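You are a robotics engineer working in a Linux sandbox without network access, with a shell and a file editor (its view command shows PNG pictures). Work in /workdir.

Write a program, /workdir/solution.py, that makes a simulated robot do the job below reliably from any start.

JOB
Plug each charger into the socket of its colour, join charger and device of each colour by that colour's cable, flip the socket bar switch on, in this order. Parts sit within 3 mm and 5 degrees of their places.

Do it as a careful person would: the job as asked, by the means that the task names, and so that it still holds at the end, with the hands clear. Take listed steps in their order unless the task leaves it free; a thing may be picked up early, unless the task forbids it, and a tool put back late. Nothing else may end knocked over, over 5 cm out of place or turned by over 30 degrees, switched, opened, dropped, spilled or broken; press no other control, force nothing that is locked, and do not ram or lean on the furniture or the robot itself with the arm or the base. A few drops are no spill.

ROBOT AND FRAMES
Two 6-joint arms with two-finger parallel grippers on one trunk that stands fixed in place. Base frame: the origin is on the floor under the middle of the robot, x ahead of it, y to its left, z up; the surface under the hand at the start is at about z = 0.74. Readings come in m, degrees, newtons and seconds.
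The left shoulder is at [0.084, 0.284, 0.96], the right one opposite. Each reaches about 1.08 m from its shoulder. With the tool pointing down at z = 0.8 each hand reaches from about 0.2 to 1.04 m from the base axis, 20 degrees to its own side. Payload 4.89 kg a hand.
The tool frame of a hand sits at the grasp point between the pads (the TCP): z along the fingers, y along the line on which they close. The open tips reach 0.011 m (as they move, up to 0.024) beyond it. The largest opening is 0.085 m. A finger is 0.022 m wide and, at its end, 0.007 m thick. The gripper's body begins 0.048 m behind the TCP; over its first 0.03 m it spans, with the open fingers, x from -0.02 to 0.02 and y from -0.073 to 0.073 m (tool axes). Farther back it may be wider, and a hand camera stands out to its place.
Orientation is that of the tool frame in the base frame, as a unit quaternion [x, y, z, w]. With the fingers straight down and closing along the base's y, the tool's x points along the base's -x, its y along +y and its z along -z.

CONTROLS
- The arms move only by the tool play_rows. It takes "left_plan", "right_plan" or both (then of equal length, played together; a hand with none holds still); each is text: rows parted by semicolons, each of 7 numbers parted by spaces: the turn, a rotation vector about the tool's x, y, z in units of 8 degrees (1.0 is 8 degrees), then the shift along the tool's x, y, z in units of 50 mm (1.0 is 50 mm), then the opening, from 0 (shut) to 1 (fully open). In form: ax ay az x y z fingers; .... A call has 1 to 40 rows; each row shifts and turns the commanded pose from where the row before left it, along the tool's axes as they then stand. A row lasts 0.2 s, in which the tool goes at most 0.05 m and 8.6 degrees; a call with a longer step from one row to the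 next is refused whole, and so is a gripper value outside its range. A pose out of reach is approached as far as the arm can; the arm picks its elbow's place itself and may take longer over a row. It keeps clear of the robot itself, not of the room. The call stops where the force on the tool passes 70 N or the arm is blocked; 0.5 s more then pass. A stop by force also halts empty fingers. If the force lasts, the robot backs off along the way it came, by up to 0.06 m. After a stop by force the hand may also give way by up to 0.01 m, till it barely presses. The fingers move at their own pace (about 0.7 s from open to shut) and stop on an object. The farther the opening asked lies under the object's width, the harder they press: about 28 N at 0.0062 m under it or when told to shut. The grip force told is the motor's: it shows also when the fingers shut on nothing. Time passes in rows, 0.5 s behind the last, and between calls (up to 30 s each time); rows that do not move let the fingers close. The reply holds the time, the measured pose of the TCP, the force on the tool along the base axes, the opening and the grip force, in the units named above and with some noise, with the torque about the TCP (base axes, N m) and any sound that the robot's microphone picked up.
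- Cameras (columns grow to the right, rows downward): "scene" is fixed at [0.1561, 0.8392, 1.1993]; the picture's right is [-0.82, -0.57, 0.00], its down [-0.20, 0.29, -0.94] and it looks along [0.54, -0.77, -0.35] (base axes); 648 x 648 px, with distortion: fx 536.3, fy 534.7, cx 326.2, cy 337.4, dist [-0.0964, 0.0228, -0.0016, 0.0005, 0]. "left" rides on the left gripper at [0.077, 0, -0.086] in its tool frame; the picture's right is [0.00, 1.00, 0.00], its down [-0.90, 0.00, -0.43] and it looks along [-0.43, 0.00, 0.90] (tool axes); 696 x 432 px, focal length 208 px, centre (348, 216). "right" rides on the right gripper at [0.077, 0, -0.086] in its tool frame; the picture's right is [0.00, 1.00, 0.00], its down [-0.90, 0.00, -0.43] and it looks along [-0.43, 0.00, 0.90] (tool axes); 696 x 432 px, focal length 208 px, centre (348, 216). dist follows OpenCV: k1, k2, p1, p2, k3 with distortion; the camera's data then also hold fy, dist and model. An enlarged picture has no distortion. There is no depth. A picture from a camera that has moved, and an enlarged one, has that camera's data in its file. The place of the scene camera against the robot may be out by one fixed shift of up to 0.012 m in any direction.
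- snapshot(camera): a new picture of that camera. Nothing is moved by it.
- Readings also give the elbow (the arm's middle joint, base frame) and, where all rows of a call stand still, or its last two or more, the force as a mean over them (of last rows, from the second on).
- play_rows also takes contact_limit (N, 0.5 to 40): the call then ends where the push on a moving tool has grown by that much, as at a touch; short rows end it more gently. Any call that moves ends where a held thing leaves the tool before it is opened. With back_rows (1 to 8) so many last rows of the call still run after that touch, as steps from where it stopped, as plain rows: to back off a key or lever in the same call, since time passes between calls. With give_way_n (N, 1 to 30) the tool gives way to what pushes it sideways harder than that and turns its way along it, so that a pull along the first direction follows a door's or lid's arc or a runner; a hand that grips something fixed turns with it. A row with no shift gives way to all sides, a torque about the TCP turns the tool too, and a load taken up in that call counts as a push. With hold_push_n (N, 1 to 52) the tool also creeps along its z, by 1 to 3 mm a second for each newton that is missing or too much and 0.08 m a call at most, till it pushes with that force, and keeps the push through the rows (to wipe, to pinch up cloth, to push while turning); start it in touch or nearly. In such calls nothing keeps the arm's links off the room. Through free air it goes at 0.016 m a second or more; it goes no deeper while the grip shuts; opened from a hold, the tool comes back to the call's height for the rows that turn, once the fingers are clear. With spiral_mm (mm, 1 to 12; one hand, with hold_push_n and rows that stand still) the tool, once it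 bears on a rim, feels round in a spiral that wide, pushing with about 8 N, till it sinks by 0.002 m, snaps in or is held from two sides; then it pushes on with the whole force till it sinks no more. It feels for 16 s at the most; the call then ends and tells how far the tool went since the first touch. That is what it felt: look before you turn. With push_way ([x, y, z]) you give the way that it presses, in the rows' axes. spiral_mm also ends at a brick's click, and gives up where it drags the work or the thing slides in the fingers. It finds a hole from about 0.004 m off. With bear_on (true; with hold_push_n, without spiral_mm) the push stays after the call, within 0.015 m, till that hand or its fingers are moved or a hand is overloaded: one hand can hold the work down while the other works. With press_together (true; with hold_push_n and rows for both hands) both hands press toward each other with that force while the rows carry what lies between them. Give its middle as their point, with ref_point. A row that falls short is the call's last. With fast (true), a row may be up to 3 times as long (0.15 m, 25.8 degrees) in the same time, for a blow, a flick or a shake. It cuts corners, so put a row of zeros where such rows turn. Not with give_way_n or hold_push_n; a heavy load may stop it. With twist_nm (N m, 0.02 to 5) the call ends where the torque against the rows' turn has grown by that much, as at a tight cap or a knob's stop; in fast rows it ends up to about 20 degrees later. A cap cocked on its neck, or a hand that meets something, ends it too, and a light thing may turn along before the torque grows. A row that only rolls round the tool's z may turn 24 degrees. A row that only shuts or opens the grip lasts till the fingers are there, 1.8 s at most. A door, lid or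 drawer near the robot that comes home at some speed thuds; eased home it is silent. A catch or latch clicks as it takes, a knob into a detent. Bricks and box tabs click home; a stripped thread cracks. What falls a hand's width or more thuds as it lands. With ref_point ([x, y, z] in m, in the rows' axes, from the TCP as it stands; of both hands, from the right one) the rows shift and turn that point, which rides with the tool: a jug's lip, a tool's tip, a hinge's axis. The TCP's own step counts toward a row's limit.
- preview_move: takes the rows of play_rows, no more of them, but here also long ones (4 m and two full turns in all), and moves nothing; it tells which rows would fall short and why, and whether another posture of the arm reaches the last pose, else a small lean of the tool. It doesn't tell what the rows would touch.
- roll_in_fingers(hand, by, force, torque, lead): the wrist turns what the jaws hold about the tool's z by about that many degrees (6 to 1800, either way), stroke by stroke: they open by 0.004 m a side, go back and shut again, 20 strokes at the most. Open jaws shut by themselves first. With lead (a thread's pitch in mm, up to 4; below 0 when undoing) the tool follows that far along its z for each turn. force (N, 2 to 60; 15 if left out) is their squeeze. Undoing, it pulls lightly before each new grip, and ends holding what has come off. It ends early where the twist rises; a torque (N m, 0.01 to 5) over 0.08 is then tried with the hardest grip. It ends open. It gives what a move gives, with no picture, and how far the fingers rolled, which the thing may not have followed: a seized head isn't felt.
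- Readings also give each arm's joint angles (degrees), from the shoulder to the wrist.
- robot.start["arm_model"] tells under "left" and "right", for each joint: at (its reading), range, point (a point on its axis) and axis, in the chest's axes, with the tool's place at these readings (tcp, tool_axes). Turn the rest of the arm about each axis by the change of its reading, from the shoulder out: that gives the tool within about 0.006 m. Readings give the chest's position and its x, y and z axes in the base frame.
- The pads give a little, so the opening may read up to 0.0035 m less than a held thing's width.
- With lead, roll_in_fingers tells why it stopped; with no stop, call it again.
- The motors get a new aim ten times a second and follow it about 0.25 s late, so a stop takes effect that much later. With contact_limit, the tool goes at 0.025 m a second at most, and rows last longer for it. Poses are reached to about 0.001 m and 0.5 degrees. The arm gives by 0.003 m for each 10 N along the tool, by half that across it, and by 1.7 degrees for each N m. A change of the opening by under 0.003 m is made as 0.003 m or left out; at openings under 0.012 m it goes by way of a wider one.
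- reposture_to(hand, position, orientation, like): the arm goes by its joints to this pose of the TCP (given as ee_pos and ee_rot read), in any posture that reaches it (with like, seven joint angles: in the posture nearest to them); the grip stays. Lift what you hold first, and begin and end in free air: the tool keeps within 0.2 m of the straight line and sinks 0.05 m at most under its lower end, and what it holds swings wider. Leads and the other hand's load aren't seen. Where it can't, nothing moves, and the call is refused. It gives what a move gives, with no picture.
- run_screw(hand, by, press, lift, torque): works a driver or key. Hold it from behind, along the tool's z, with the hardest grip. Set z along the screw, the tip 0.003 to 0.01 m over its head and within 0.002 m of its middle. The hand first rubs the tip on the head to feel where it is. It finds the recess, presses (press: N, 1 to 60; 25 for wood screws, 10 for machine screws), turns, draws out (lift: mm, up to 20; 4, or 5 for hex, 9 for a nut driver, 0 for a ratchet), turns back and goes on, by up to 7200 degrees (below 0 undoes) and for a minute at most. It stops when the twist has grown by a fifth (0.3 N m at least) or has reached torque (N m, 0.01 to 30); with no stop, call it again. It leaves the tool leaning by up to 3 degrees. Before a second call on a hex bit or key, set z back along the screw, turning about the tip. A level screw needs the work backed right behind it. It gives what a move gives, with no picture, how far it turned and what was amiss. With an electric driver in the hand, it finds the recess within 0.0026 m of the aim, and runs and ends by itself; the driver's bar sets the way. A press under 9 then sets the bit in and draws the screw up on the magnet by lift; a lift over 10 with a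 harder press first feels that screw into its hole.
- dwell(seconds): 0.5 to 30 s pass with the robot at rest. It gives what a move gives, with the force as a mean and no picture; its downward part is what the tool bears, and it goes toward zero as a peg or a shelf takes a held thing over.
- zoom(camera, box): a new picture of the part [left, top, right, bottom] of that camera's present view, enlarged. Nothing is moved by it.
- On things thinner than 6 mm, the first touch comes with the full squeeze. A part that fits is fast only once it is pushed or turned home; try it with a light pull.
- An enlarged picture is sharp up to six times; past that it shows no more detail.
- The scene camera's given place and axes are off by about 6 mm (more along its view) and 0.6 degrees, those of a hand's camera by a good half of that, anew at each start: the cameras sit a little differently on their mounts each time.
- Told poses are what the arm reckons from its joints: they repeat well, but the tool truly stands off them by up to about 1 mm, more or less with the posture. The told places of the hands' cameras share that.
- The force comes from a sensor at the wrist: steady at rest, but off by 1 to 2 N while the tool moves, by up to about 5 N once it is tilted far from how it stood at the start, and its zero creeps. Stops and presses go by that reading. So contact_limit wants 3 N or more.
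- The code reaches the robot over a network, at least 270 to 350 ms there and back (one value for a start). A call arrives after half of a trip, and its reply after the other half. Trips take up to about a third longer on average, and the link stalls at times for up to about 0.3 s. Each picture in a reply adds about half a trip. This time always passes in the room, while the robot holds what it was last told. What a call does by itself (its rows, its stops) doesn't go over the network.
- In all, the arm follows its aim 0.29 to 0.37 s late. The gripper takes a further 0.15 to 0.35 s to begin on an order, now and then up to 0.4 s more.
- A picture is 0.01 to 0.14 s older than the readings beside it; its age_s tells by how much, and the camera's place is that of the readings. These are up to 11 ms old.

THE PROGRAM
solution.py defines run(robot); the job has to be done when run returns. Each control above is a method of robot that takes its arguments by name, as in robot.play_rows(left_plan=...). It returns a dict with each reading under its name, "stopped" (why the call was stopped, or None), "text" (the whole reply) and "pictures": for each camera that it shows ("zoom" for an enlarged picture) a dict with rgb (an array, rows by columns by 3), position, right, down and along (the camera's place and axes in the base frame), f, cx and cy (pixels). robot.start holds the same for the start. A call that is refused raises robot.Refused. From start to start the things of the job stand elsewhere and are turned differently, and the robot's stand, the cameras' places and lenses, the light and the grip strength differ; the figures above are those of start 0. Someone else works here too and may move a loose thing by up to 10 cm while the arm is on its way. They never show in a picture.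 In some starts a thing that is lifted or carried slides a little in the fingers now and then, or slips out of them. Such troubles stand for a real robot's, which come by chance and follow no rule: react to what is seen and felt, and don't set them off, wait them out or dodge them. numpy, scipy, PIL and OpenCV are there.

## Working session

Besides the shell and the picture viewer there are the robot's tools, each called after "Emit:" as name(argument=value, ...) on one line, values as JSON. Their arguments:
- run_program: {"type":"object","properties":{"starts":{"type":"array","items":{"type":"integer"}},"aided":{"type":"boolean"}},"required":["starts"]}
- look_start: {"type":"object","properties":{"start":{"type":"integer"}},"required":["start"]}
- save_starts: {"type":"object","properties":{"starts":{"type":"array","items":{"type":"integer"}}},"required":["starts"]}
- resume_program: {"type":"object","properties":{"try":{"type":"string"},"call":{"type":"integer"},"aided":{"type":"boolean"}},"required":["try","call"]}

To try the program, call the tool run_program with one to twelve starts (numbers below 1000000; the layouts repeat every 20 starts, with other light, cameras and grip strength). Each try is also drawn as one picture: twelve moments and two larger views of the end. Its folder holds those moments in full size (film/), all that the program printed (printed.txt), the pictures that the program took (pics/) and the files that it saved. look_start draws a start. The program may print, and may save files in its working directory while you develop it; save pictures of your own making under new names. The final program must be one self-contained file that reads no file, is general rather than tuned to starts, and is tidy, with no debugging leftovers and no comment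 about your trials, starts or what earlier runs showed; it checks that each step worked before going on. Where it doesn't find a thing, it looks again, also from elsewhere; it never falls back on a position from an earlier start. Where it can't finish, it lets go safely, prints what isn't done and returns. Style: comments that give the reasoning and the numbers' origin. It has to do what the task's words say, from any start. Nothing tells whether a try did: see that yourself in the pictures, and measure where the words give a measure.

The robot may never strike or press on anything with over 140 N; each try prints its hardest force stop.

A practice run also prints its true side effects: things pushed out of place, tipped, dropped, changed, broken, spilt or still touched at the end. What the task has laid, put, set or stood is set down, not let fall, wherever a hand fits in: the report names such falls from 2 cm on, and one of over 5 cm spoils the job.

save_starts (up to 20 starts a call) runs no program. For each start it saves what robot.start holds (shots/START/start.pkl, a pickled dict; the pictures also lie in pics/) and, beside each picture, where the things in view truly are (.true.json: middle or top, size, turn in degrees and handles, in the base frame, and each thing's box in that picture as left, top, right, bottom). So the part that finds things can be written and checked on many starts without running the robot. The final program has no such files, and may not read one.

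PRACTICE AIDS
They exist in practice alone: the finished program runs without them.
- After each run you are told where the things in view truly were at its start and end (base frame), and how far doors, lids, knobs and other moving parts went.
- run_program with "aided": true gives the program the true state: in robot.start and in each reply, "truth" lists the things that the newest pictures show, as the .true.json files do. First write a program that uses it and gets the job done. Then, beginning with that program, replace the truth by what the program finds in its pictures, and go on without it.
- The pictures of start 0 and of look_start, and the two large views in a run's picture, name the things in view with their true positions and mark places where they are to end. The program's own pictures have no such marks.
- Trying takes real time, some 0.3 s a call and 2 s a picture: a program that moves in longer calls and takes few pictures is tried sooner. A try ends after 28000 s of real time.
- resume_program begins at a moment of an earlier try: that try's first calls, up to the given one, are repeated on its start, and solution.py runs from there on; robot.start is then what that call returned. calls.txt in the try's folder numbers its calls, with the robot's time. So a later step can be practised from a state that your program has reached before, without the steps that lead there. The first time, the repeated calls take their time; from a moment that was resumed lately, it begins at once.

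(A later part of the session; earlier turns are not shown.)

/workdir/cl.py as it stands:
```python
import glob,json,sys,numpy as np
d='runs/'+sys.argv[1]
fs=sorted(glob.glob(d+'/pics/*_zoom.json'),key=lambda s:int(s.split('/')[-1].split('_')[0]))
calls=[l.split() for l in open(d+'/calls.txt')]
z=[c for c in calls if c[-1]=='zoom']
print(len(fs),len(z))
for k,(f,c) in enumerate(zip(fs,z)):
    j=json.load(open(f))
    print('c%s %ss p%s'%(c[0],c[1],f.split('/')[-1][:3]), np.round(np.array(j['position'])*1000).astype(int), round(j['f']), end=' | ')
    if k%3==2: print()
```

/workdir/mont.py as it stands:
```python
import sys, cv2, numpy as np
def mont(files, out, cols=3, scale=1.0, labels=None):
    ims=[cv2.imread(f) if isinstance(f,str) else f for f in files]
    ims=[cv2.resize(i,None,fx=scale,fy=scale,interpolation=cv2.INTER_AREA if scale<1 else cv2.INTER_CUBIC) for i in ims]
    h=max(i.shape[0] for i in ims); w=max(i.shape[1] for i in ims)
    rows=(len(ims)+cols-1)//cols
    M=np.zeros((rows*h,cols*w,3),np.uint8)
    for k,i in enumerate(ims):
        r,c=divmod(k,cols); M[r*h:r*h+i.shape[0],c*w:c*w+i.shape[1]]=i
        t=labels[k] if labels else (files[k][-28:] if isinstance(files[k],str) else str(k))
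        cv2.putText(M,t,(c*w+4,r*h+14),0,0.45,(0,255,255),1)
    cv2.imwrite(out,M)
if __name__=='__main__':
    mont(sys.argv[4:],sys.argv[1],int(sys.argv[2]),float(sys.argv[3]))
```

```bash
cd /workdir && python3 cl.py 056_start8007 | sed -n 8,40p && python3 cl.py 056_start8011 | sed -n 8,40p
```

```text
c40 74.2s p051 [683 153 924] 1248 | c42 76.4s p053 [683 213 924] 1248 | c44 79.0s p055 [683 231 924] 1248 | 
c46 81.1s p058 [683 291 925] 1248 | c48 83.6s p060 [683 306 925] 1248 | c50 85.8s p063 [683 366 925] 1248 | 
c52 88.1s p065 [683 380 925] 1248 | c54 90.3s p067 [683 441 925] 1248 | c56 94.2s p070 [ 548  201 1144] 358 | 
c58 100.2s p073 [619 331 963] 481 | c60 102.6s p075 [632 390 962] 690 | c65 112.1s p081 [630 413 899] 569 | 
c69 118.3s p086 [685 412 879] 569 | c72 122.7s p090 [696 412 880] 565 | c80 142.4s p100 [ 544  201 1141] 358 | 
c82 147.0s p103 [601 252 962] 483 | c84 149.4s p105 [615 311 959] 691 | c89 159.0s p111 [630 260 897] 568 | 
c93 165.3s p116 [686 260 880] 568 | c96 169.6s p119 [697 260 881] 561 | c104 191.0s p129 [ 543  202 1140] 358 | 
c106 195.6s p131 [526 348 966] 486 | c108 198.1s p133 [539 409 963] 696 | c113 209.8s p139 [630 185 897] 565 | 
c117 215.9s p144 [687 184 879] 566 | c120 220.2s p147 [696 184 881] 565 | c128 242.4s p156 [ 544  201 1140] 358 | 
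c130 246.6s p159 [510 273 965] 481 | c132 249.1s p161 [523 332 961] 693 | c137 259.3s p166 [631 336 898] 565 | 
c141 265.6s p171 [684 336 878] 568 | c144 270.0s p174 [696 335 879] 565 | c152 290.5s p183 [574  32 906] 1248 | 
c154 292.7s p185 [574  92 907] 1248 | c156 297.4s p188 [686  65 925] 999 | c158 300.1s p190 [624  70 917] 1248 | 
c164 312.7s p196 [569  59 898] 1248 | c170 328.0s p203 [596  59 884] 1123 | c177 343.4s p211 [598  58 882] 1131 | 
c190 391.4s p227 [572 -61 909] 1248 | c192 393.5s p229 [574  -3 908] 1248 | c194 398.6s p231 [ 599 -304  925] 1033 | 
c196 401.4s p233 [ 540 -303  925] 1248 | c202 414.2s p240 [570 -34 896] 1248 | c208 430.0s p246 [597 -35 892] 1152 | 
c219 457.8s p258 [ 575 -161  908] 1248 | c221 460.0s p260 [ 574 -101  908] 1248 | c223 465.0s p263 [599  67 926] 1021 | 
c225 467.7s p265 [538  71 920] 1248 | c231 480.4s p271 [ 570 -129  896] 1248 | c237 496.2s p278 [ 595 -129  883] 1183 | 
c249 527.9s p291 [627 229 912] 1248 | c251 530.1s p293 [628 290 912] 1248 | c253 534.9s p295 [562  66 926] 999 | 
c255 537.4s p297 [501  69 920] 1248 | c261 550.4s p304 [625 260 897] 1248 | c264 554.2s p307 [652 261 889] 1197 | 
c273 572.2s p316 [628 382 910] 1248 | c275 574.4s p319 [628 442 911] 1248 | c277 579.2s p321 [645  66 925] 988 | 
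c279 581.7s p323 [584  69 920] 1248 | c285 594.8s p329 [624 411 898] 1248 | c288 598.7s p332 [654 414 888] 1167 | 
c293 607.1s p338 [656 412 889] 1198 | c299 632.8s p344 [656 412 888] 1248 | c303 638.4s p349 [654 414 882] 1207 | 
c307 643.8s p353 [639 416 878] 1248 | c313 656.8s p359 [628 386 911] 1248 | c315 659.0s p361 [628 444 911] 1248 | 
c319 664.6s p365 [628 306 912] 1248 | c321 667.7s p367 [628 365 912] 1248 | c323 673.6s p370 [ 561 -303  926] 999 | 
c325 676.2s p372 [ 501 -291  926] 1248 | c334 697.1s p381 [625 337 898] 1248 | c337 701.0s p384 [650 338 889] 1197 | 
c342 709.5s p390 [650 337 888] 1207 | c352 731.7s p400 [ 571 -257  908] 1248 | c354 733.9s p402 [ 571 -198  908] 1248 | 
c356 738.8s p404 [ 685 -303  925] 1021 | c358 741.7s p406 [ 624 -303  927] 1248 | c364 754.6s p413 [ 572 -224  896] 1248 | 
c370 770.6s p419 [ 598 -223  890] 1167 | c382 802.1s p432 [627 154 912] 1248 | c384 804.3s p434 [627 215 912] 1248 | 
c386 809.0s p436 [ 645 -304  926] 992 | c388 811.6s p438 [ 596 -289  926] 1248 | c394 826.1s p444 [624 185 897] 1248 | 
c397 829.9s p447 [652 185 889] 1215 | c402 838.4s p453 [652 186 889] 1215 | c411 856.9s p462 [628 385 910] 1248 | 
c413 859.1s p464 [628 445 910] 1248 | c417 864.2s p468 [628 385 911] 1248 | c419 866.3s p470 [628 445 911] 1248 | 
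c423 871.4s p474 [628 385 911] 1248 | c425 873.5s p476 [628 444 911] 1248 | c429 878.6s p481 [628 385 912] 1248 | 
c431 880.8s p483 [628 445 912] 1248 | c435 885.8s p487 [628 385 912] 1248 | c437 888.0s p489 [628 444 912] 1248 | 
c40 69.5s p050 [737 150 924] 1248 | c42 71.5s p052 [738 210 925] 1248 | c44 73.8s p054 [737 227 924] 1248 | 
c46 75.7s p057 [737 288 925] 1248 | c48 78.0s p059 [737 305 925] 1248 | c50 80.0s p061 [737 366 924] 1248 | 
c52 82.1s p064 [737 381 925] 1248 | c54 84.0s p066 [736 440 925] 1248 | c56 87.9s p069 [ 596  212 1144] 358 | 
c58 93.2s p072 [644 333 964] 520 | c60 95.4s p074 [649 392 962] 737 | c65 104.4s p080 [681 410 899] 561 | 
c69 110.0s p085 [737 410 882] 558 | c72 114.2s p089 [748 410 883] 558 | c80 131.3s p099 [ 592  213 1140] 358 | 
c82 135.8s p102 [637 255 961] 523 | c84 138.1s p104 [643 313 961] 743 | c89 146.9s p110 [681 258 897] 557 | 
c93 152.6s p114 [740 258 883] 555 | c96 156.7s p118 [749 258 882] 555 | c104 175.3s p128 [ 593  214 1140] 358 | 
c106 179.1s p130 [547 339 968] 527 | c108 181.3s p132 [553 400 965] 743 | c113 192.5s p138 [681 182 896] 555 | 
c117 198.1s p143 [739 181 882] 555 | c120 202.1s p146 [747 182 882] 555 | c128 221.9s p155 [ 592  212 1140] 358 | 
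c130 225.4s p158 [541 263 964] 514 | c132 227.7s p160 [547 323 961] 739 | c137 237.7s p166 [681 333 899] 561 | 
c141 243.4s p170 [737 334 882] 561 | c144 247.5s p173 [748 334 884] 561 | c152 264.3s p182 [624  30 906] 1248 | 
c154 266.3s p184 [624  90 909] 1248 | c156 270.7s p187 [736  64 926] 966 | c158 273.1s p189 [674  68 919] 1248 | 
c164 285.1s p196 [619  55 895] 1248 | c170 300.1s p203 [643  57 883] 1105 | c183 333.4s p218 [623 -66 908] 1248 | 
c185 335.4s p220 [623  -5 908] 1248 | c187 340.3s p222 [ 652 -305  926] 1020 | c189 342.7s p224 [ 592 -304  925] 1248 | 
c195 354.6s p231 [620 -35 897] 1248 | c201 369.9s p237 [646 -35 893] 1152 | c212 396.9s p250 [ 625 -163  908] 1248 | 
c214 398.8s p252 [ 624 -102  908] 1248 | c216 403.5s p254 [652  66 926] 1010 | c218 406.0s p256 [589  70 918] 1248 | 
c224 418.1s p263 [ 620 -130  897] 1248 | c230 433.6s p269 [ 646 -129  884] 1149 | c242 463.9s p283 [677 227 913] 1248 | 
c244 466.2s p285 [678 288 913] 1248 | c246 470.9s p287 [611  64 926] 965 | c248 473.2s p289 [550  67 922] 1248 | 
c254 486.2s p295 [675 258 895] 1248 | c257 489.9s p299 [702 260 888] 1149 | c267 508.1s p309 [678 381 912] 1248 | 
c269 510.9s p311 [678 439 913] 1248 | c271 515.5s p314 [696  62 924] 956 | c273 517.7s p316 [634  68 921] 1248 | 
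c279 530.6s p322 [673 411 896] 1248 | c282 534.2s p325 [705 414 889] 1131 | c287 542.3s p330 [705 414 888] 1158 | 
c295 573.3s p340 [705 414 885] 1167 | c301 584.5s p346 [679 381 913] 1248 | c303 587.3s p348 [679 440 914] 1248 | 
c307 593.4s p352 [678 304 914] 1248 | c309 595.5s p354 [677 364 914] 1248 | c311 600.3s p356 [ 611 -305  924] 965 | 
c313 602.6s p358 [ 550 -291  926] 1248 | c322 622.6s p368 [673 334 897] 1248 | c325 626.1s p371 [701 335 891] 1167 | 
c330 634.4s p376 [703 335 890] 1177 | c342 673.9s p390 [ 624 -258  908] 1248 | c344 675.9s p392 [ 623 -199  908] 1248 | 
c346 680.4s p394 [ 735 -304  926] 1010 | c348 682.9s p396 [ 673 -300  919] 1248 | c354 695.4s p402 [ 620 -227  896] 1248 | 
c360 710.9s p409 [ 646 -228  890] 1152 | c372 741.2s p421 [678 153 913] 1248 | c374 744.1s p423 [679 212 913] 1248 | 
c376 748.6s p426 [ 682 -291  926] 905 | c378 750.7s p428 [ 640 -288  924] 1248 | c384 765.0s p434 [674 181 897] 1248 | 
c387 768.6s p437 [700 182 890] 1183 | c392 776.4s p442 [702 183 889] 1167 | c401 794.5s p452 [679 381 912] 1248 | 
c403 796.5s p454 [679 440 912] 1248 | c407 801.1s p458 [679 380 912] 1248 | c409 803.0s p460 [679 440 913] 1248 | 
c413 807.7s p464 [679 380 913] 1248 | c415 809.6s p466 [680 441 913] 1248 | c419 815.1s p470 [680 382 913] 1248 | 
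c421 817.1s p472 [679 442 913] 1248 | c425 821.7s p476 [680 381 913] 1248 | c427 823.7s p478 [679 440 913] 1248 | 
```

```bash
cd /workdir && python3 - <<'E'
import glob
from mont import mont
for st in '8007','8011':
    z=sorted(glob.glob('runs/056_start%s/pics/*_zoom.png'%st))
    mont(z[26:90],'v/all%s.png'%st,8,0.32,[f[-12:-9] for f in z[26:90]])
E
```

```text
(no output)
```

View /workdir/v/all8007.png

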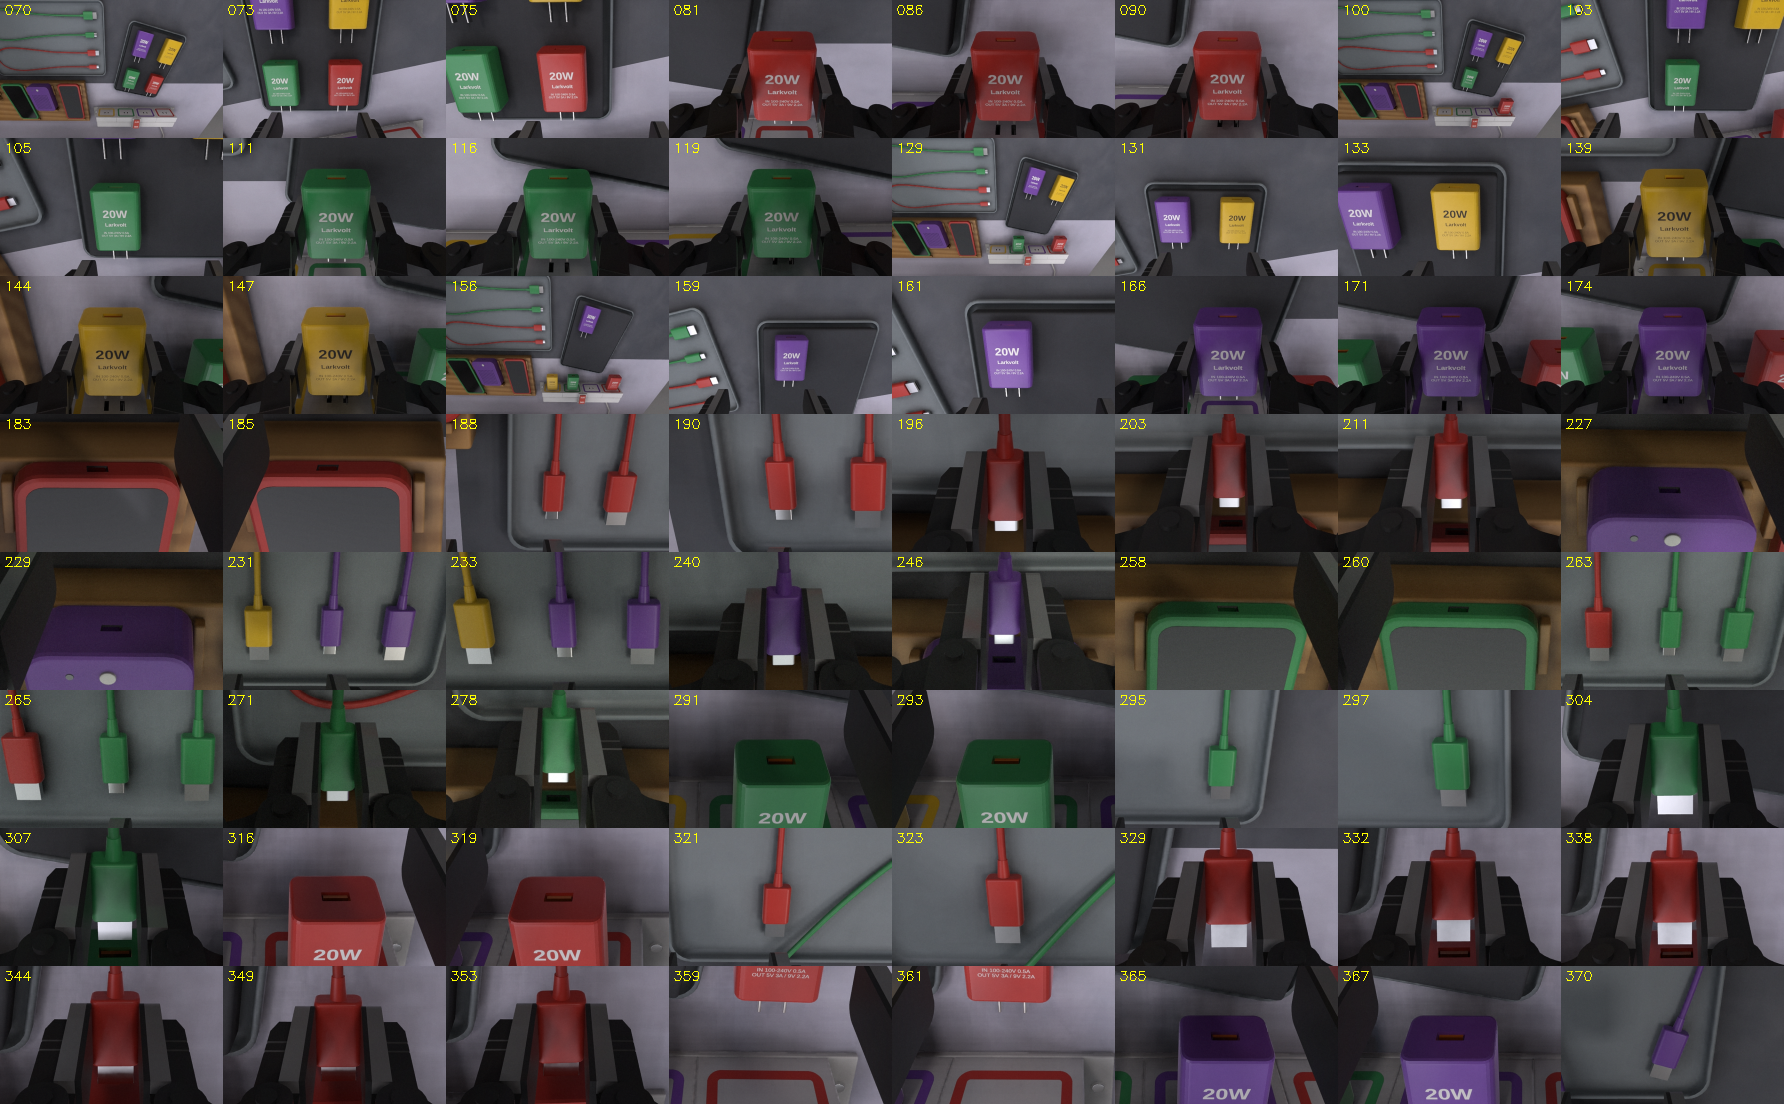

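View /workdir/v/all8011.png

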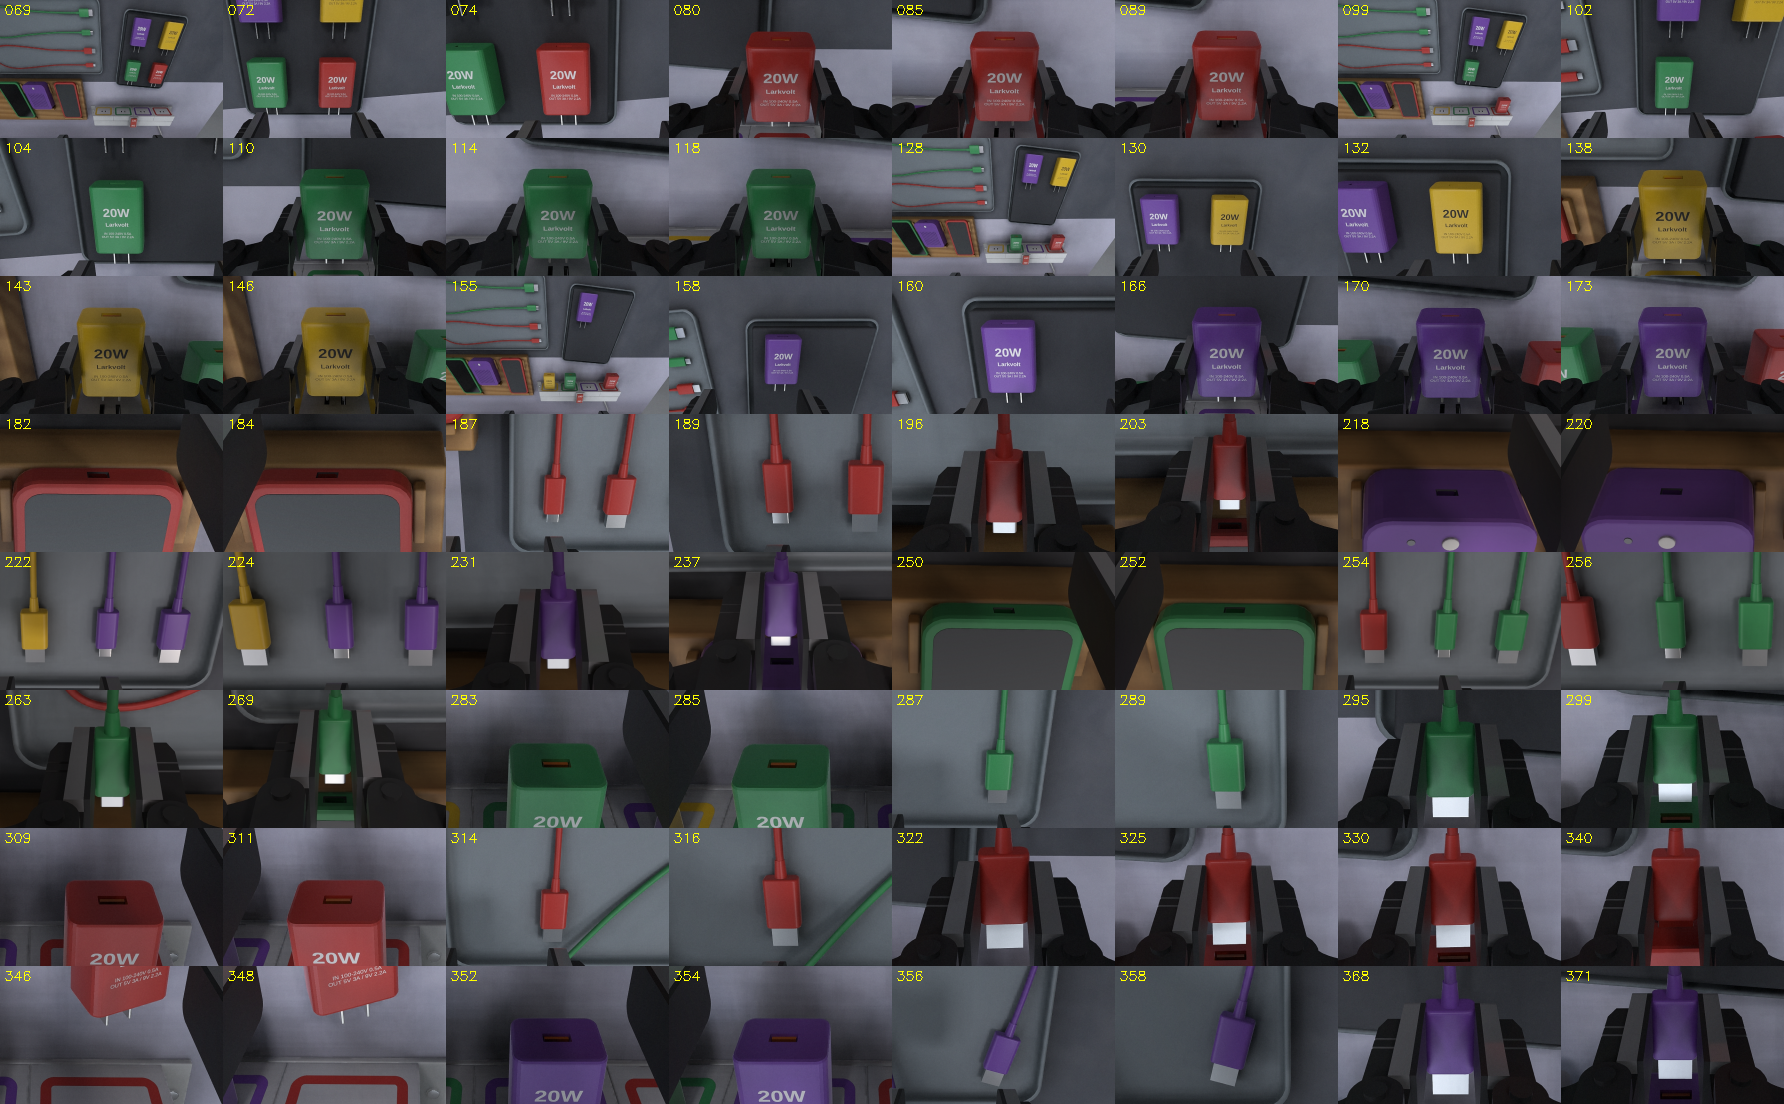

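```bash
cd /workdir && sed -n 284,312p runs/056_start8007/calls.txt | tr '\n' ';'; echo; sed -n 278,300p runs/056_start8011/calls.txt | tr '\n' ';'; echo; python3 mont.py v/f56.png 4 0.66 runs/056_start8007/pics/{332,338,344,349}_zoom.png runs/056_start8011/pics/{322,325,330,340}_zoom.png; OMP_NUM_THREADS=1 python3 t24.py 056; grep -h -A12 "spiral_mm" runs/052_start*/printed.txt | grep "spiral_mm\|tip s\|tip l" | cut -c1-330 | head -50
```

```text
284 594.5 s play_rows;285 594.8 s zoom;286 596.7 s play_rows;287 598.3 s play_rows;288 598.7 s zoom;289 600.6 s play_rows;290 602.8 s play_rows;291 604.8 s play_rows;292 606.8 s play_rows;293 607.1 s zoom;294 609.1 s play_rows;295 611.2 s play_rows;296 613.2 s play_rows;297 630.5 s play_rows;298 632.5 s play_rows;299 632.8 s zoom;300 634.7 s play_rows;301 636.2 s play_rows;302 638.0 s play_rows;303 638.4 s zoom;304 640.2 s play_rows;305 641.6 s play_rows;306 643.4 s play_rows;307 643.8 s zoom;308 646.3 s play_rows;309 650.1 s play_rows;310 652.4 s play_rows;311 654.2 s play_rows;312 656.4 s play_rows;
278 530.3 s play_rows;279 530.6 s zoom;280 532.4 s play_rows;281 534.0 s play_rows;282 534.2 s zoom;283 536.1 s play_rows;284 538.1 s play_rows;285 540.0 s play_rows;286 542.0 s play_rows;287 542.3 s zoom;288 544.1 s play_rows;289 545.9 s play_rows;290 547.7 s play_rows;291 564.8 s play_rows;292 568.0 s play_rows;293 570.5 s play_rows;294 573.0 s play_rows;295 573.3 s zoom;296 575.7 s play_rows;297 578.2 s play_rows;298 579.8 s play_rows;299 581.2 s play_rows;300 584.2 s play_rows;
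8000 | y p424 [ 0.5  0.1 -0.1] | g p294 [ 0.9  0.3 -0. ] | p p352 [ 0.6 -0.2  0.3] | r p324 [ 0.9  0.4 -4.1]
8002 | y p408 [ 1.1  0.  -0.5] | g p294 [ 0.2 -0.2  0.4] | p p346 [ 1.   0.7 -1.7] | r p319 [ 1.1 -0.1 -0.6]
8003 | y p409 [ 1.   0.2 -0.7] | g p283 [ 1.1 -0.1 -0.3] | p p342 [ 1.1 -0.1 -0.4] | r p316 [ 0.1 -0.   0.9]
8005 | y p416 [ 1.3  0.6 -1. ] | g p296 [0.5 0.  1.4] | p p353 [ 1.  -0.5 -0.6] | r p328 [ 0.7 -0.2  0.3]
8007 | y p432 [ 0.7 -0.2 -0.1] | g p291 [ 1.2  0.4 -0.6] | p p365 [0.7 0.3 0.2] | r p316 [ 0.4  0.5 -0.1] | r p359 [0.  3.  0.5] | r p462 [1.5 3.  2. ] | r p468 [ 2. -3.  2.] | r p474 [ 2.  -2.5  2. ] | r p481 [ 2.  -2.   2.5] | r p487 [ 1.  -2.5  3. ]
8008 | y p420 [ 1.3  0.1 -1.6] | g p289 [ 1.   0.  -0.7] | p p361 [ 1.5  0.2 -1.2] | r p328 [ 1.3  0.2 -0.6]
8010 | y p431 [ 0.3 -0.1 -1.9] | g p289 [ 1.   0.2 -1.5] | p p348 [ 0.4  0.1 -0.8] | r p316 [ 1.1  0.5 -1.4]
8011 | y p421 [-0.  -0.1  0.3] | g p283 [ 1.   0.2 -0.3] | p p352 [ 0.5  0.1 -0.3] | r p309 [0.6 0.3 0. ] | r p346 [0.5 2.5 0. ] | r p452 [2. 3. 3.] | r p458 [-1.5  2.  -2.5] | r p464 [2.  2.5 3. ] | r p470 [ 2.  3. -2.] | r p476 [ 0.   3.  -0.5]
8013 | y p412 [ 1.2 -0.1 -0.7] | g p291 [ 0.9  1.4 -0.7] | p p349 [ 0.2  0.1 -1.4] | r p318 [ 1.  0. -1.]
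8016 | y p411 [ 0.1 -0.1 -1.7] | g p282 [ 0.8 -0.1  0.7] | p p342 [0.8 0.7 0.3] | r p309 [-0.   0.5  0.6]
8018 | y p425 [ 0.7 -0.4 -0.3] | g p283 [ 1.1  0.7 -1.3] | p p347 [ 1.1  0.  -0.5] | r p315 [0.1 0.1 0.6]
8019 | y p413 [ 0.2 -0.5  0.1] | g p283 [ 0.3  0.1 -1.4] | p p346 [ 0.8  0.  -2.2] | r p315 [ 0.4 -0.   0.2]
   l t 126.1 [730.8 260.7 796. ] [-0.7 -1.8 -0.1] F [-0.9  0.1 -0.4] o 40.0 {'hold_push_n': 9, 'spiral_mm': 2} ['the left tool went since the first touch: [0.0106, 0.0004, 0.002]', 'stopped in row 2 (left hand): it sank and bears again, or is held from two sides; the commanded pose is now the measured one']
   tip s [10.7  0.2  1.1] 1 False [-0.2 -0.7  0.1]
   l t 174.7 [729.9 411.9 797. ] [ 0.2 -2.2  0.6] F [-1.8  0.6  0.8] o 40.0 {'hold_push_n': 9, 'spiral_mm': 2} ['the left tool went since the first touch: [0.0102, 0.0, 0.0024]', 'stopped in row 2 (left hand): it sank and bears again, or is held from two sides; the commanded pose is now the measured one']
   tip s [9.6 0.2 1.5] 2 False [ 0.5 -0.8  0.6]
   l t 244.8 [730.8 337.3 795.3] [-1.4 -1.3 -0.4] F [-2.1 -0.3  0. ] o 40.0 {'hold_push_n': 9, 'spiral_mm': 2} ['the left tool went since the first touch: [0.0103, 0.0011, 0.0008]', 'stopped in row 2 (left hand): it sank and bears again, or is held from two sides; the commanded pose is now the measured one']
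   tip s [10.   0.2  0.6] 2 False [-0.8 -0.3 -0.2]
   l t 298.3 [729.7 185.6 797.7] [-1.4 -1.2 -0.9] F [-2.   0.6  0. ] o 40.0 {'hold_push_n': 9, 'spiral_mm': 2} ['the left tool went since the first touch: [0.0105, 0.0008, 0.0021]', 'stopped in row 2 (left hand): it sank and bears again, or is held from two sides; the commanded pose is now the measured one']
   tip s [9.9 0.4 2.2] 2 False [-1.2 -0.3 -0.9]
   l t 791.4 [690.3 184.7 802.3] [-1.5 -3.4 -0.5] F [-6.2  0.   2.4] o 15.8 {'hold_push_n': 9, 'spiral_mm': 2} ['the left tool went since the first touch: [0.0055, 0.0005, -0.0006]']
   tip s [ 5.4 -0.3 -0. ] 6 False [-0.1 -0.  -0.7]
   l t 130.8 [832.  210.8 796.3] [-1.1 -2.6 -0.9] F [-2.5 -0.8 -0.2] o 40.0 {'hold_push_n': 9, 'spiral_mm': 2} ['the left tool went since the first touch: [0.0094, 0.0012, 0.0013]', 'stopped in row 2 (left hand): it sank and bears again, or is held from two sides; the commanded pose is now the measured one']
   tip s [10.3 -0.3  0.9] 2 False [-1.  -1.5 -1.1]
   l t 178.9 [831.5 361.3 795.8] [ 0.7 -1.4  0.5] F [-2.5  0.4  0.2] o 40.0 {'hold_push_n': 9, 'spiral_mm': 2} ['the left tool went since the first touch: [0.0091, -0.001, 0.0005]', 'stopped in row 2 (left hand): it sank and bears again, or is held from two sides; the commanded pose is now the measured one']
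   tip s [10.4  0.1  0.8] 3 False [ 0.6 -0.6  0.5]
   l t 227.7 [831.9 287.1 794.7] [-1.5 -0.6 -0.5] F [-1.2 -0.6 -0.4] o 40.0 {'hold_push_n': 9, 'spiral_mm': 2} ['the left tool went since the first touch: [0.0095, 0.0012, 0.0006]', 'stopped in row 2 (left hand): it sank and bears again, or is held from two sides; the commanded pose is now the measured one']
   tip s [10.8 -0.   0.3] 1 False [-1.6 -0.4 -0.7]
   l t 280.5 [831.5 133.7 795.9] [ 0.1 -1.1  1.1] F [-2.1  1.  -0.5] o 40.0 {'hold_push_n': 9, 'spiral_mm': 2} ['the left tool went since the first touch: [0.0106, -0.0007, 0.0029]', 'stopped in row 2 (left hand): it sank and bears again, or is held from two sides; the commanded pose is now the measured one']
   tip s [10.1  0.3  1.6] 2 False [ 0.2 -0.9  1.3]
   l t 369.7 [754.4  15.6 796.5] [-3.6 -1.6 -0.6] F [-8.6  2.3  1.7] o 12.3 {'hold_push_n': 9, 'spiral_mm': 2} ['the left tool went since the first touch: [0.0032, 0.0011, 0.0002]', 'holder [ 0.  -5.6 34. ] [914.1 -52.5 795. ]']
   tip s [2.7 0.6 0.6] 9 False [-3.  -0.1 -0.3]
   l t 133.6 [780.8 411.5 795.8] [ 0.5 -1.6  0.2] F [-1.  -1.  -0.5] o 40.0 {'hold_push_n': 9, 'spiral_mm': 2} ['the left tool went since the first touch: [0.0107, -0.0001, 0.002]', 'stopped in row 2 (left hand): it sank and bears again, or is held from two sides; the commanded pose is now the measured one']
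   tip s [10.3  0.4  1.1] 1 False [ 0.6 -0.8  0.5]
   l t 183.3 [778.6 259.8 795.9] [-0.1 -2.1  0.1] F [ 0.3  0.7 -0.5] o 40.0 {'hold_push_n': 9, 'spiral_mm': 2} ['the left tool went since the first touch: [0.0083, 0.0004, 0.0021]', 'stopped in row 2 (left hand): it sank and bears again, or is held from two sides; the commanded pose is now the measured one']
   tip s [7.8 0.6 1.2] -0 False [ 0.2 -0.9  0.1]
   r t 724.8 [ 690.8 -227.9  803.3] [-0.4 -3.3 -0.4] F [-8.  -2.3  0.1] o 12.4 {'hold_push_n': 9, 'spiral_mm': 2} ['the right tool went since the first touch: [0.003, -0.001, -0.0003]', 'holder [ 1.3  3.6 35. ] [ 851.1 -180.7  795.8]']
   tip s [ 3.1 -1.  -0.3] 8 False [-0.2  0.1 -0. ]
   l t 809.2 [738.7 182.9 801.8] [ 1.4 -1.3  0.8] F [-8.5 -1.6  4.2] o 15.9 {'hold_push_n': 9, 'spiral_mm': 2} ['the left tool went since the first touch: [0.0053, -0.0007, -0.0009]']
   tip s [ 5.4  0.3 -0.5] 9 False [ 1.6 -0.2  1. ]
   l t 133.8 [881.8 361.3 795. ] [ 0.4 -1.7  0.8] F [-2.  -0.4  0.6] o 40.0 {'hold_push_n': 9, 'spiral_mm': 2} ['the left tool went since the first touch: [0.0108, -0.0001, 0.0021]', 'stopped in row 2 (left hand): it sank and bears again, or is held from two sides; the commanded pose is now the measured one']
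   tip s [10.4  0.1  1.2] 2 False [ 0.3 -0.8  0.9]
   l t 182.0 [882.3 209.9 795.6] [-0.1 -2.7  0.1] F [-2.2  0.7  0.8] o 40.0 {'hold_push_n': 9, 'spiral_mm': 2} ['the left tool went since the first touch: [0.0094, 0.0002, 0.0004]', 'stopped in row 2 (left hand): it sank and bears again, or is held from two sides; the commanded pose is now the measured one']
   tip s [9.7 0.3 1.7] 2 False [-0.1 -0.1 -0. ]
   l t 234.5 [880.5 133.5 796.7] [ 0.2 -1.8 -0.1] F [-2.5  1.   0.9] o 40.0 {'hold_push_n': 9, 'spiral_mm': 2} ['the left tool went since the first touch: [0.0096, 0.0, 0.0014]', 'stopped in row 2 (left hand): it sank and bears again, or is held from two sides; the commanded pose is now the measured one']
   tip s [9.9 0.6 0.6] 3 False [ 0.3 -1.7 -0.2]
   l t 368.1 [783.3   7.7 796.4] [-0.3 -1.6  0.6] F [-8.2  2.6  0.7] o 12.4 {'hold_push_n': 9, 'spiral_mm': 2} ['the left tool went since the first touch: [0.0023, -0.0004, 0.0001]', 'holder [-3.9 -6.3 33.3] [947.4 -48.8 795.9]']
   tip s [ 2.9 -0.5  0.4] 8 False [ 0.1 -0.2  0.4]
   l t 594.9 [834.5 209.8 798.2] [-0.7 -0.8 -0.3] F [-7.2 -1.3  4.6] o 16.0 {'hold_push_n': 9, 'spiral_mm': 2} ['the left tool went since the first touch: [0.0, 0.0004, -0.0006]']
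   tip s [-2.4 -0.  -0.4] 7 False [-0.  0. -0.]
   tip l [-0.1  0.8 -0.8] 9 False [ 0.3 -0.4 -0.2]
   l t 620.2 [833.7 211.3 799. ] [-1.3  1.3 -0.6] F [-9.9 -3.3  4.4] o 16.0 {'hold_push_n': 9, 'spiral_mm': 2} ['the left tool went since the first touch: [0.0, 0.0003, -0.0006]']
   tip s [-0.1  0.8 -1.4] 10 False [-0.1 -0.3 -0.3]
   tip l [-0.1  0.6 -0.3] 8 False [ 0.1 -0.2  0.2]
   l t 646.2 [838.4 211.3 798.4] [-1.  -0.7  0.1] F [-7.9 -2.  -0.2] o 16.0 {'hold_push_n': 9, 'spiral_mm': 4} ['the left tool went since the first touch: [0.0042, 0.0006, -0.0028]']
   tip s [ 4.   1.1 -3.2] 8 False [-0.2 -0.3  0.4]
   l t 130.5 [778.  260.  794.4] [-0.2 -1.3 -0.3] F [ 2.1 -0.8 -1.4] o 40.0 {'hold_push_n': 9, 'spiral_mm': 2} ['the left tool went since the first touch: [0.0079, 0.0011, 0.001]', 'stopped in row 2 (left hand): it sank and bears again, or is held from two sides; the commanded pose is now the measured one']
   tip s [8.3 0.6 0.8] -2 False [ 0.1 -0.  -0.4]
   l t 178.7 [781.2 411.2 795. ] [ 0.7 -1.8  0.1] F [-0.6 -1.  -1.6] o 40.0 {'hold_push_n': 9, 'spiral_mm': 2} ['the left tool went since the first touch: [0.0097, -0.001, 0.0006]', 'stopped in row 2 (left hand): it sank and bears again, or is held from two sides; the commanded pose is now the measured one']
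   tip s [10.9 -0.5  0.6] 1 False [ 0.3 -0.7  0.1]
   l t 277.8 [780.4 184.  795. ] [-0.6 -0.9  0.8] F [-1.2 -1.4 -1.6] o 40.0 {'hold_push_n': 9, 'spiral_mm': 2} ['the left tool went since the first touch: [0.0109, 0.0003, 0.0018]', 'stopped in row 2 (left hand): it sank and bears again, or is held from two sides; the commanded pose is now the measured one']
   tip s [10.8  0.2  0.9] 1 False [-0.5 -0.5  0.8]
```

View /workdir/v/f56.png

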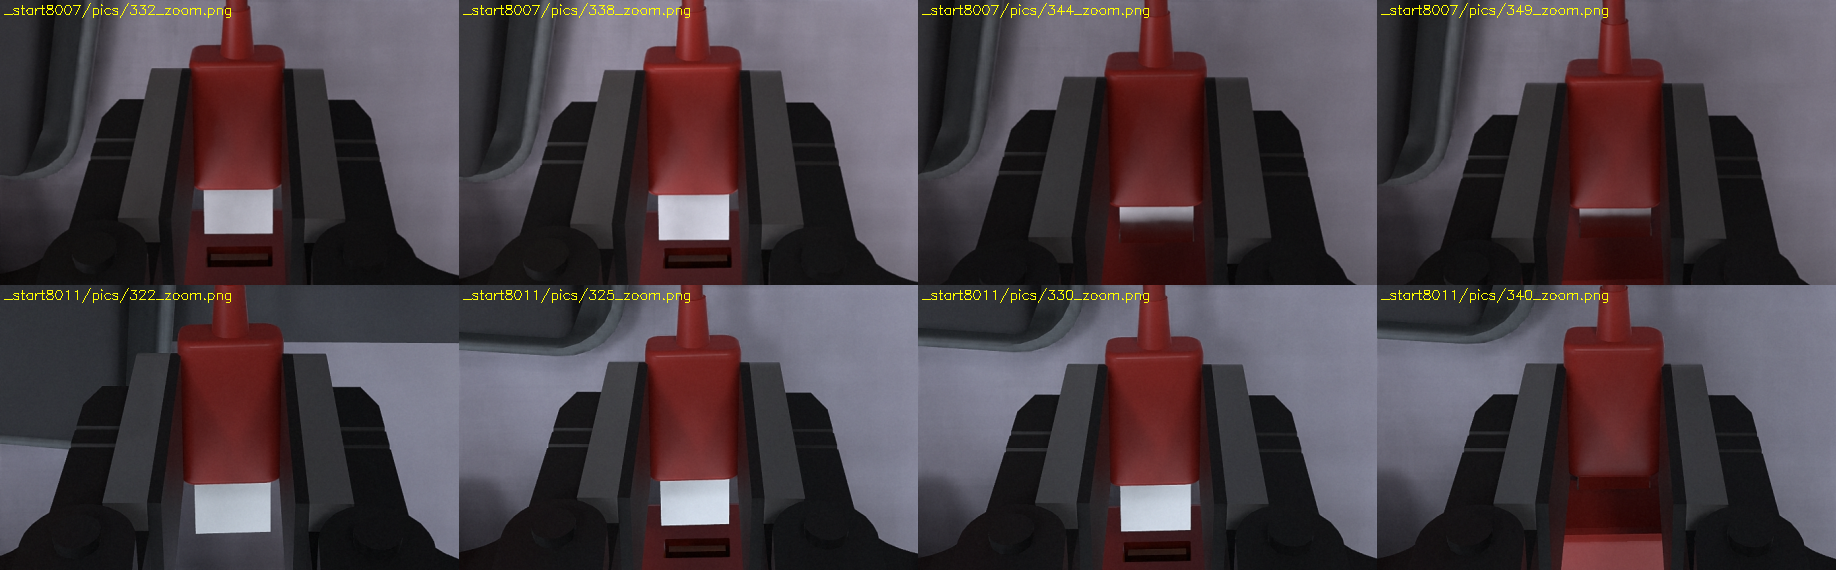

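```bash
cd /workdir && md5sum solution.py src/final_056.py src/final_050.py && wc -l src/sol.py solution.py && grep -n "^def \|^class \|^    def " src/sol.py
```

```text
cf458428290b13f9d313560ea18bc234  solution.py
cf458428290b13f9d313560ea18bc234  src/final_056.py
093545d8826c6e9d07b6f3067eb6d091  src/final_050.py
  1595 src/sol.py
  1512 solution.py
  3107 total
72:class Trouble(Exception):
78:def turned(yaw=0.0, pitch=0.0, roll=0.0):
83:def angles(axes):
87:def tool(yaw=0.0, pitch=0.0, roll=0.0):
92:def level(point, yaw=0.0):
96:def placed(points, pose):
100:def shifted(pose, ahead=0.0, left=0.0, up=0.0):
104:def wrapped(angle):
108:def distance(a, b):
112:def slant(pose):
117:def toppled(pose):
122:def askew(roll):
127:def breadth(pose, hold):
132:def grid(spans, step):
138:def corners(half):
142:def softened(misses):
147:def tip(kind):
154:class View:
157:    def __init__(self, picture, offset, mount, cast):
167:    def pixel(self, points):
171:    def ray(self, pixels):
175:    def shows(self, points):
179:    def layer(self, name):
194:    def mask(self, colour, glare=False):
206:    def sample(image, pixels):
210:    def plan(self, image, z, corner=MAP_CORNER, size=MAP_SIZE, scale=1.0):
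216:    def edges(self, name, pixels, normals, reach):
234:def colour_cast(rgb):
248:def rounded_box(size, radius, chamfer):
258:def upright(width, height):
262:def shape(colour, kind, held=False):
268:    def body_counts(points):
280:def port_shape(colour, kind):
284:    def straight(points):
292:def outline(view, part, pose, gap=4):
310:def search(views, parts, poses, shifts, band=3):
334:def fit(views, parts, pose, leeway, off, tag=None):
369:def draw(tag, views, parts, pose, matches, support):  #D
383:def disc(diameter):
387:def patches(view, mask, z, thinnest, gaps=1):
400:def places_in(plan):
404:def middle_of_things(view, side):
417:def within(area, points, margin=0.0):
422:def find_board(view):
431:def find_rests(view, board):
439:def find_device(view, board, colour):
458:def find_clearings(view, radius):
466:def find_sockets(view):
489:def in_a_row(sockets):
497:def spot(view, colour, kind, glare=False):
502:    def cable_behind(way):
506:    def prongs_ahead(way):
545:def measure_lying(views, thing, rough):
551:    def tilted(pose, tilts, shifts, band):
567:def lettered(view, colour, pose):
582:def match_features(views, target):
613:def solve_mount(pictures, offset, target):
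618:    def mount(unknowns):
621:    def views_with(unknowns):
625:    def misses(unknowns, tracks):
652:class Hand:
655:    def __init__(self, robot, side):
668:    def read(self, reply):
676:    def resync(self, lead=0.0):
683:    def beyond_reach(self, place, axes=DOWN):
687:    def facing(self, place):
692:    def can_turn(self, place, yaw):
695:    def can_take(self, pose):
701:    def rows(self, way, step):
716:    def play(self, rows, **options):
735:    def note(self, options):  #D
741:    def go(self, *way, step=45, still=1, free=True):
759:    def travel(self, place, axes):
771:    def park(self):
780:    def touch(self, near, beyond, axes, force=5):
789:    def press(self, way, force, seconds, **options):
795:    def bearing_side(self):
802:    def fingers(self, opening):
806:    def regard_as_held(self, pose):
809:    def held_pose(self):
812:    def tipping(self):
816:    def bringing(self, pose):
821:    def let_go(self):
828:    def look(self, points=None, box=(0, 0, *PICTURE), tag=""):
845:    def offset(self):
848:    def overlook(self, x, y, up=340):
854:    def calibrate(self, target):
871:class Job:
874:    def __init__(self, robot):
885:    def other(self, hand):
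888:    def plugger(self, thing):
896:    def get_bearings(self):
916:    def retry(step, times=3):
927:    def overlook(self, hand, turn):
933:    def survey_board(self, turn):
947:    def survey_bar(self, turn):
961:    def bar_area(self):
965:    def lying(self, view, thing):
977:    def note_loose(self, view):
983:    def seek(self, thing):
996:    def locate(self, hand, thing):
1029:    def measure_port(self, hand, thing):
1047:    def pick(self, hand, thing, hold, turn, squarely):
1069:    def straddle_charger(self, hand, thing, hold, turn, pitch, roll):
1095:    def straddle_plug(self, hand, thing, turn, roll):
1135:    def see_held(hand, thing, *also):
1168:    def tall_things(self, but):
1173:    def carry(self, hand, thing, goal, spare=0):
1192:    def lay_down(self, hand, thing, goal, doubt=0):
1201:    def turn_up(self, hand, thing, goal):
1213:    def clear_place(self, hand, thing):
1230:    def is_toppled(self, thing):
1233:    def best_hold(self, thing):
1250:    def awkward(self, thing):
1253:    def fetch(self, thing, turn):
1285:    def hold_board(self, hand, port):
1312:    def take_aim(self, hand, thing):
1331:    def insert(self, hand, thing):
1407:    def plug_in(self, thing):
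1439:    def put_back(self, hand, thing):
1451:    def recover(self, thing):
1463:    def next_thing(self):
1482:    def inspect(self):
1500:    def see_rocker(self, guess):
1518:    def switch_on(self, turn):
1538:    def dump(self):  #D
1544:    def load(self, path):  #D
1552:    def work(self):
1579:def name(thing):
1583:def run(robot):
```

```bash
cd /workdir && cat build.py && cat tmp/edlib.py && cat cl.py && ls runs 2>/dev/null | tail -5; ls
```

```text
"""build.py debug [RESUME] [STOP_AFTER] | final"""
import re,sys
s=open('/workdir/src/sol.py').read()
if sys.argv[1]=='debug':
    if len(sys.argv)>2: s=s.replace('RESUME, STOP_AFTER = None, 99','RESUME, STOP_AFTER = %r, %s'%(None if sys.argv[2]=='-' else sys.argv[2],sys.argv[3] if len(sys.argv)>3 else 99))
else:
    s=''.join(l for l in s.splitlines(True) if not l.rstrip().endswith('#D'))
    s=re.sub(r',\s*tag=("[^"]*"|None)','',s); s=re.sub(r'\(tag="[^"]*"\)','()',s)
    assert 'tag' not in s and 'pickle' not in s
open(sys.argv[-1] if sys.argv[-1].endswith('.py') and len(sys.argv)>2 else '/workdir/solution.py','w').write(s)
compile(s,'solution.py','exec')
p='/workdir/src/sol.py'; s=open(p).read()
def rep(a,b,n=1):
    global s
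    assert s.count(a)==n,(s.count(a),a)
    s=s.replace(a,b)
def between(a,b,new):
    global s
    assert s.count(a)==1,(s.count(a),a)
    i=s.index(a); j=s.index(b,i); s=s[:i]+new+s[j:]
def save(): open(p,'w').write(s)
import glob,json,sys,numpy as np
d='runs/'+sys.argv[1]
fs=sorted(glob.glob(d+'/pics/*_zoom.json'),key=lambda s:int(s.split('/')[-1].split('_')[0]))
calls=[l.split() for l in open(d+'/calls.txt')]
z=[c for c in calls if c[-1]=='zoom']
print(len(fs),len(z))
for k,(f,c) in enumerate(zip(fs,z)):
    j=json.load(open(f))
    print('c%s %ss p%s'%(c[0],c[1],f.split('/')[-1][:3]), np.round(np.array(j['position'])*1000).astype(int), round(j['f']), end=' | ')
    if k%3==2: print()
056_start8011
056_start8013
056_start8016
056_start8018
056_start8019
__pycache__
build.py
cal0.py
cal1.py
cal2.py
cal3.py
cal4.py
cl.py
col.py
kin.py
lm.py
m1.py
m2.py
m3.py
m4.py
m5.py
mock.py
mont.py
orth.py
pf.py
pf2.py
pics
pl.py
runs
shots
solution.py
src
start0
t1.py
t10.py
t11.py
t12.py
t13.py
t14.py
t15.py
t16.py
t17.py
t18.py
t19.py
t2.py
t20.py
t21.py
t22.py
t23.py
t24.py
t3.py
t4.py
t5.py
t6.py
t7.py
t8.py
t9.py
tab.py
tmp
tr.sh
v
vis0.py
```

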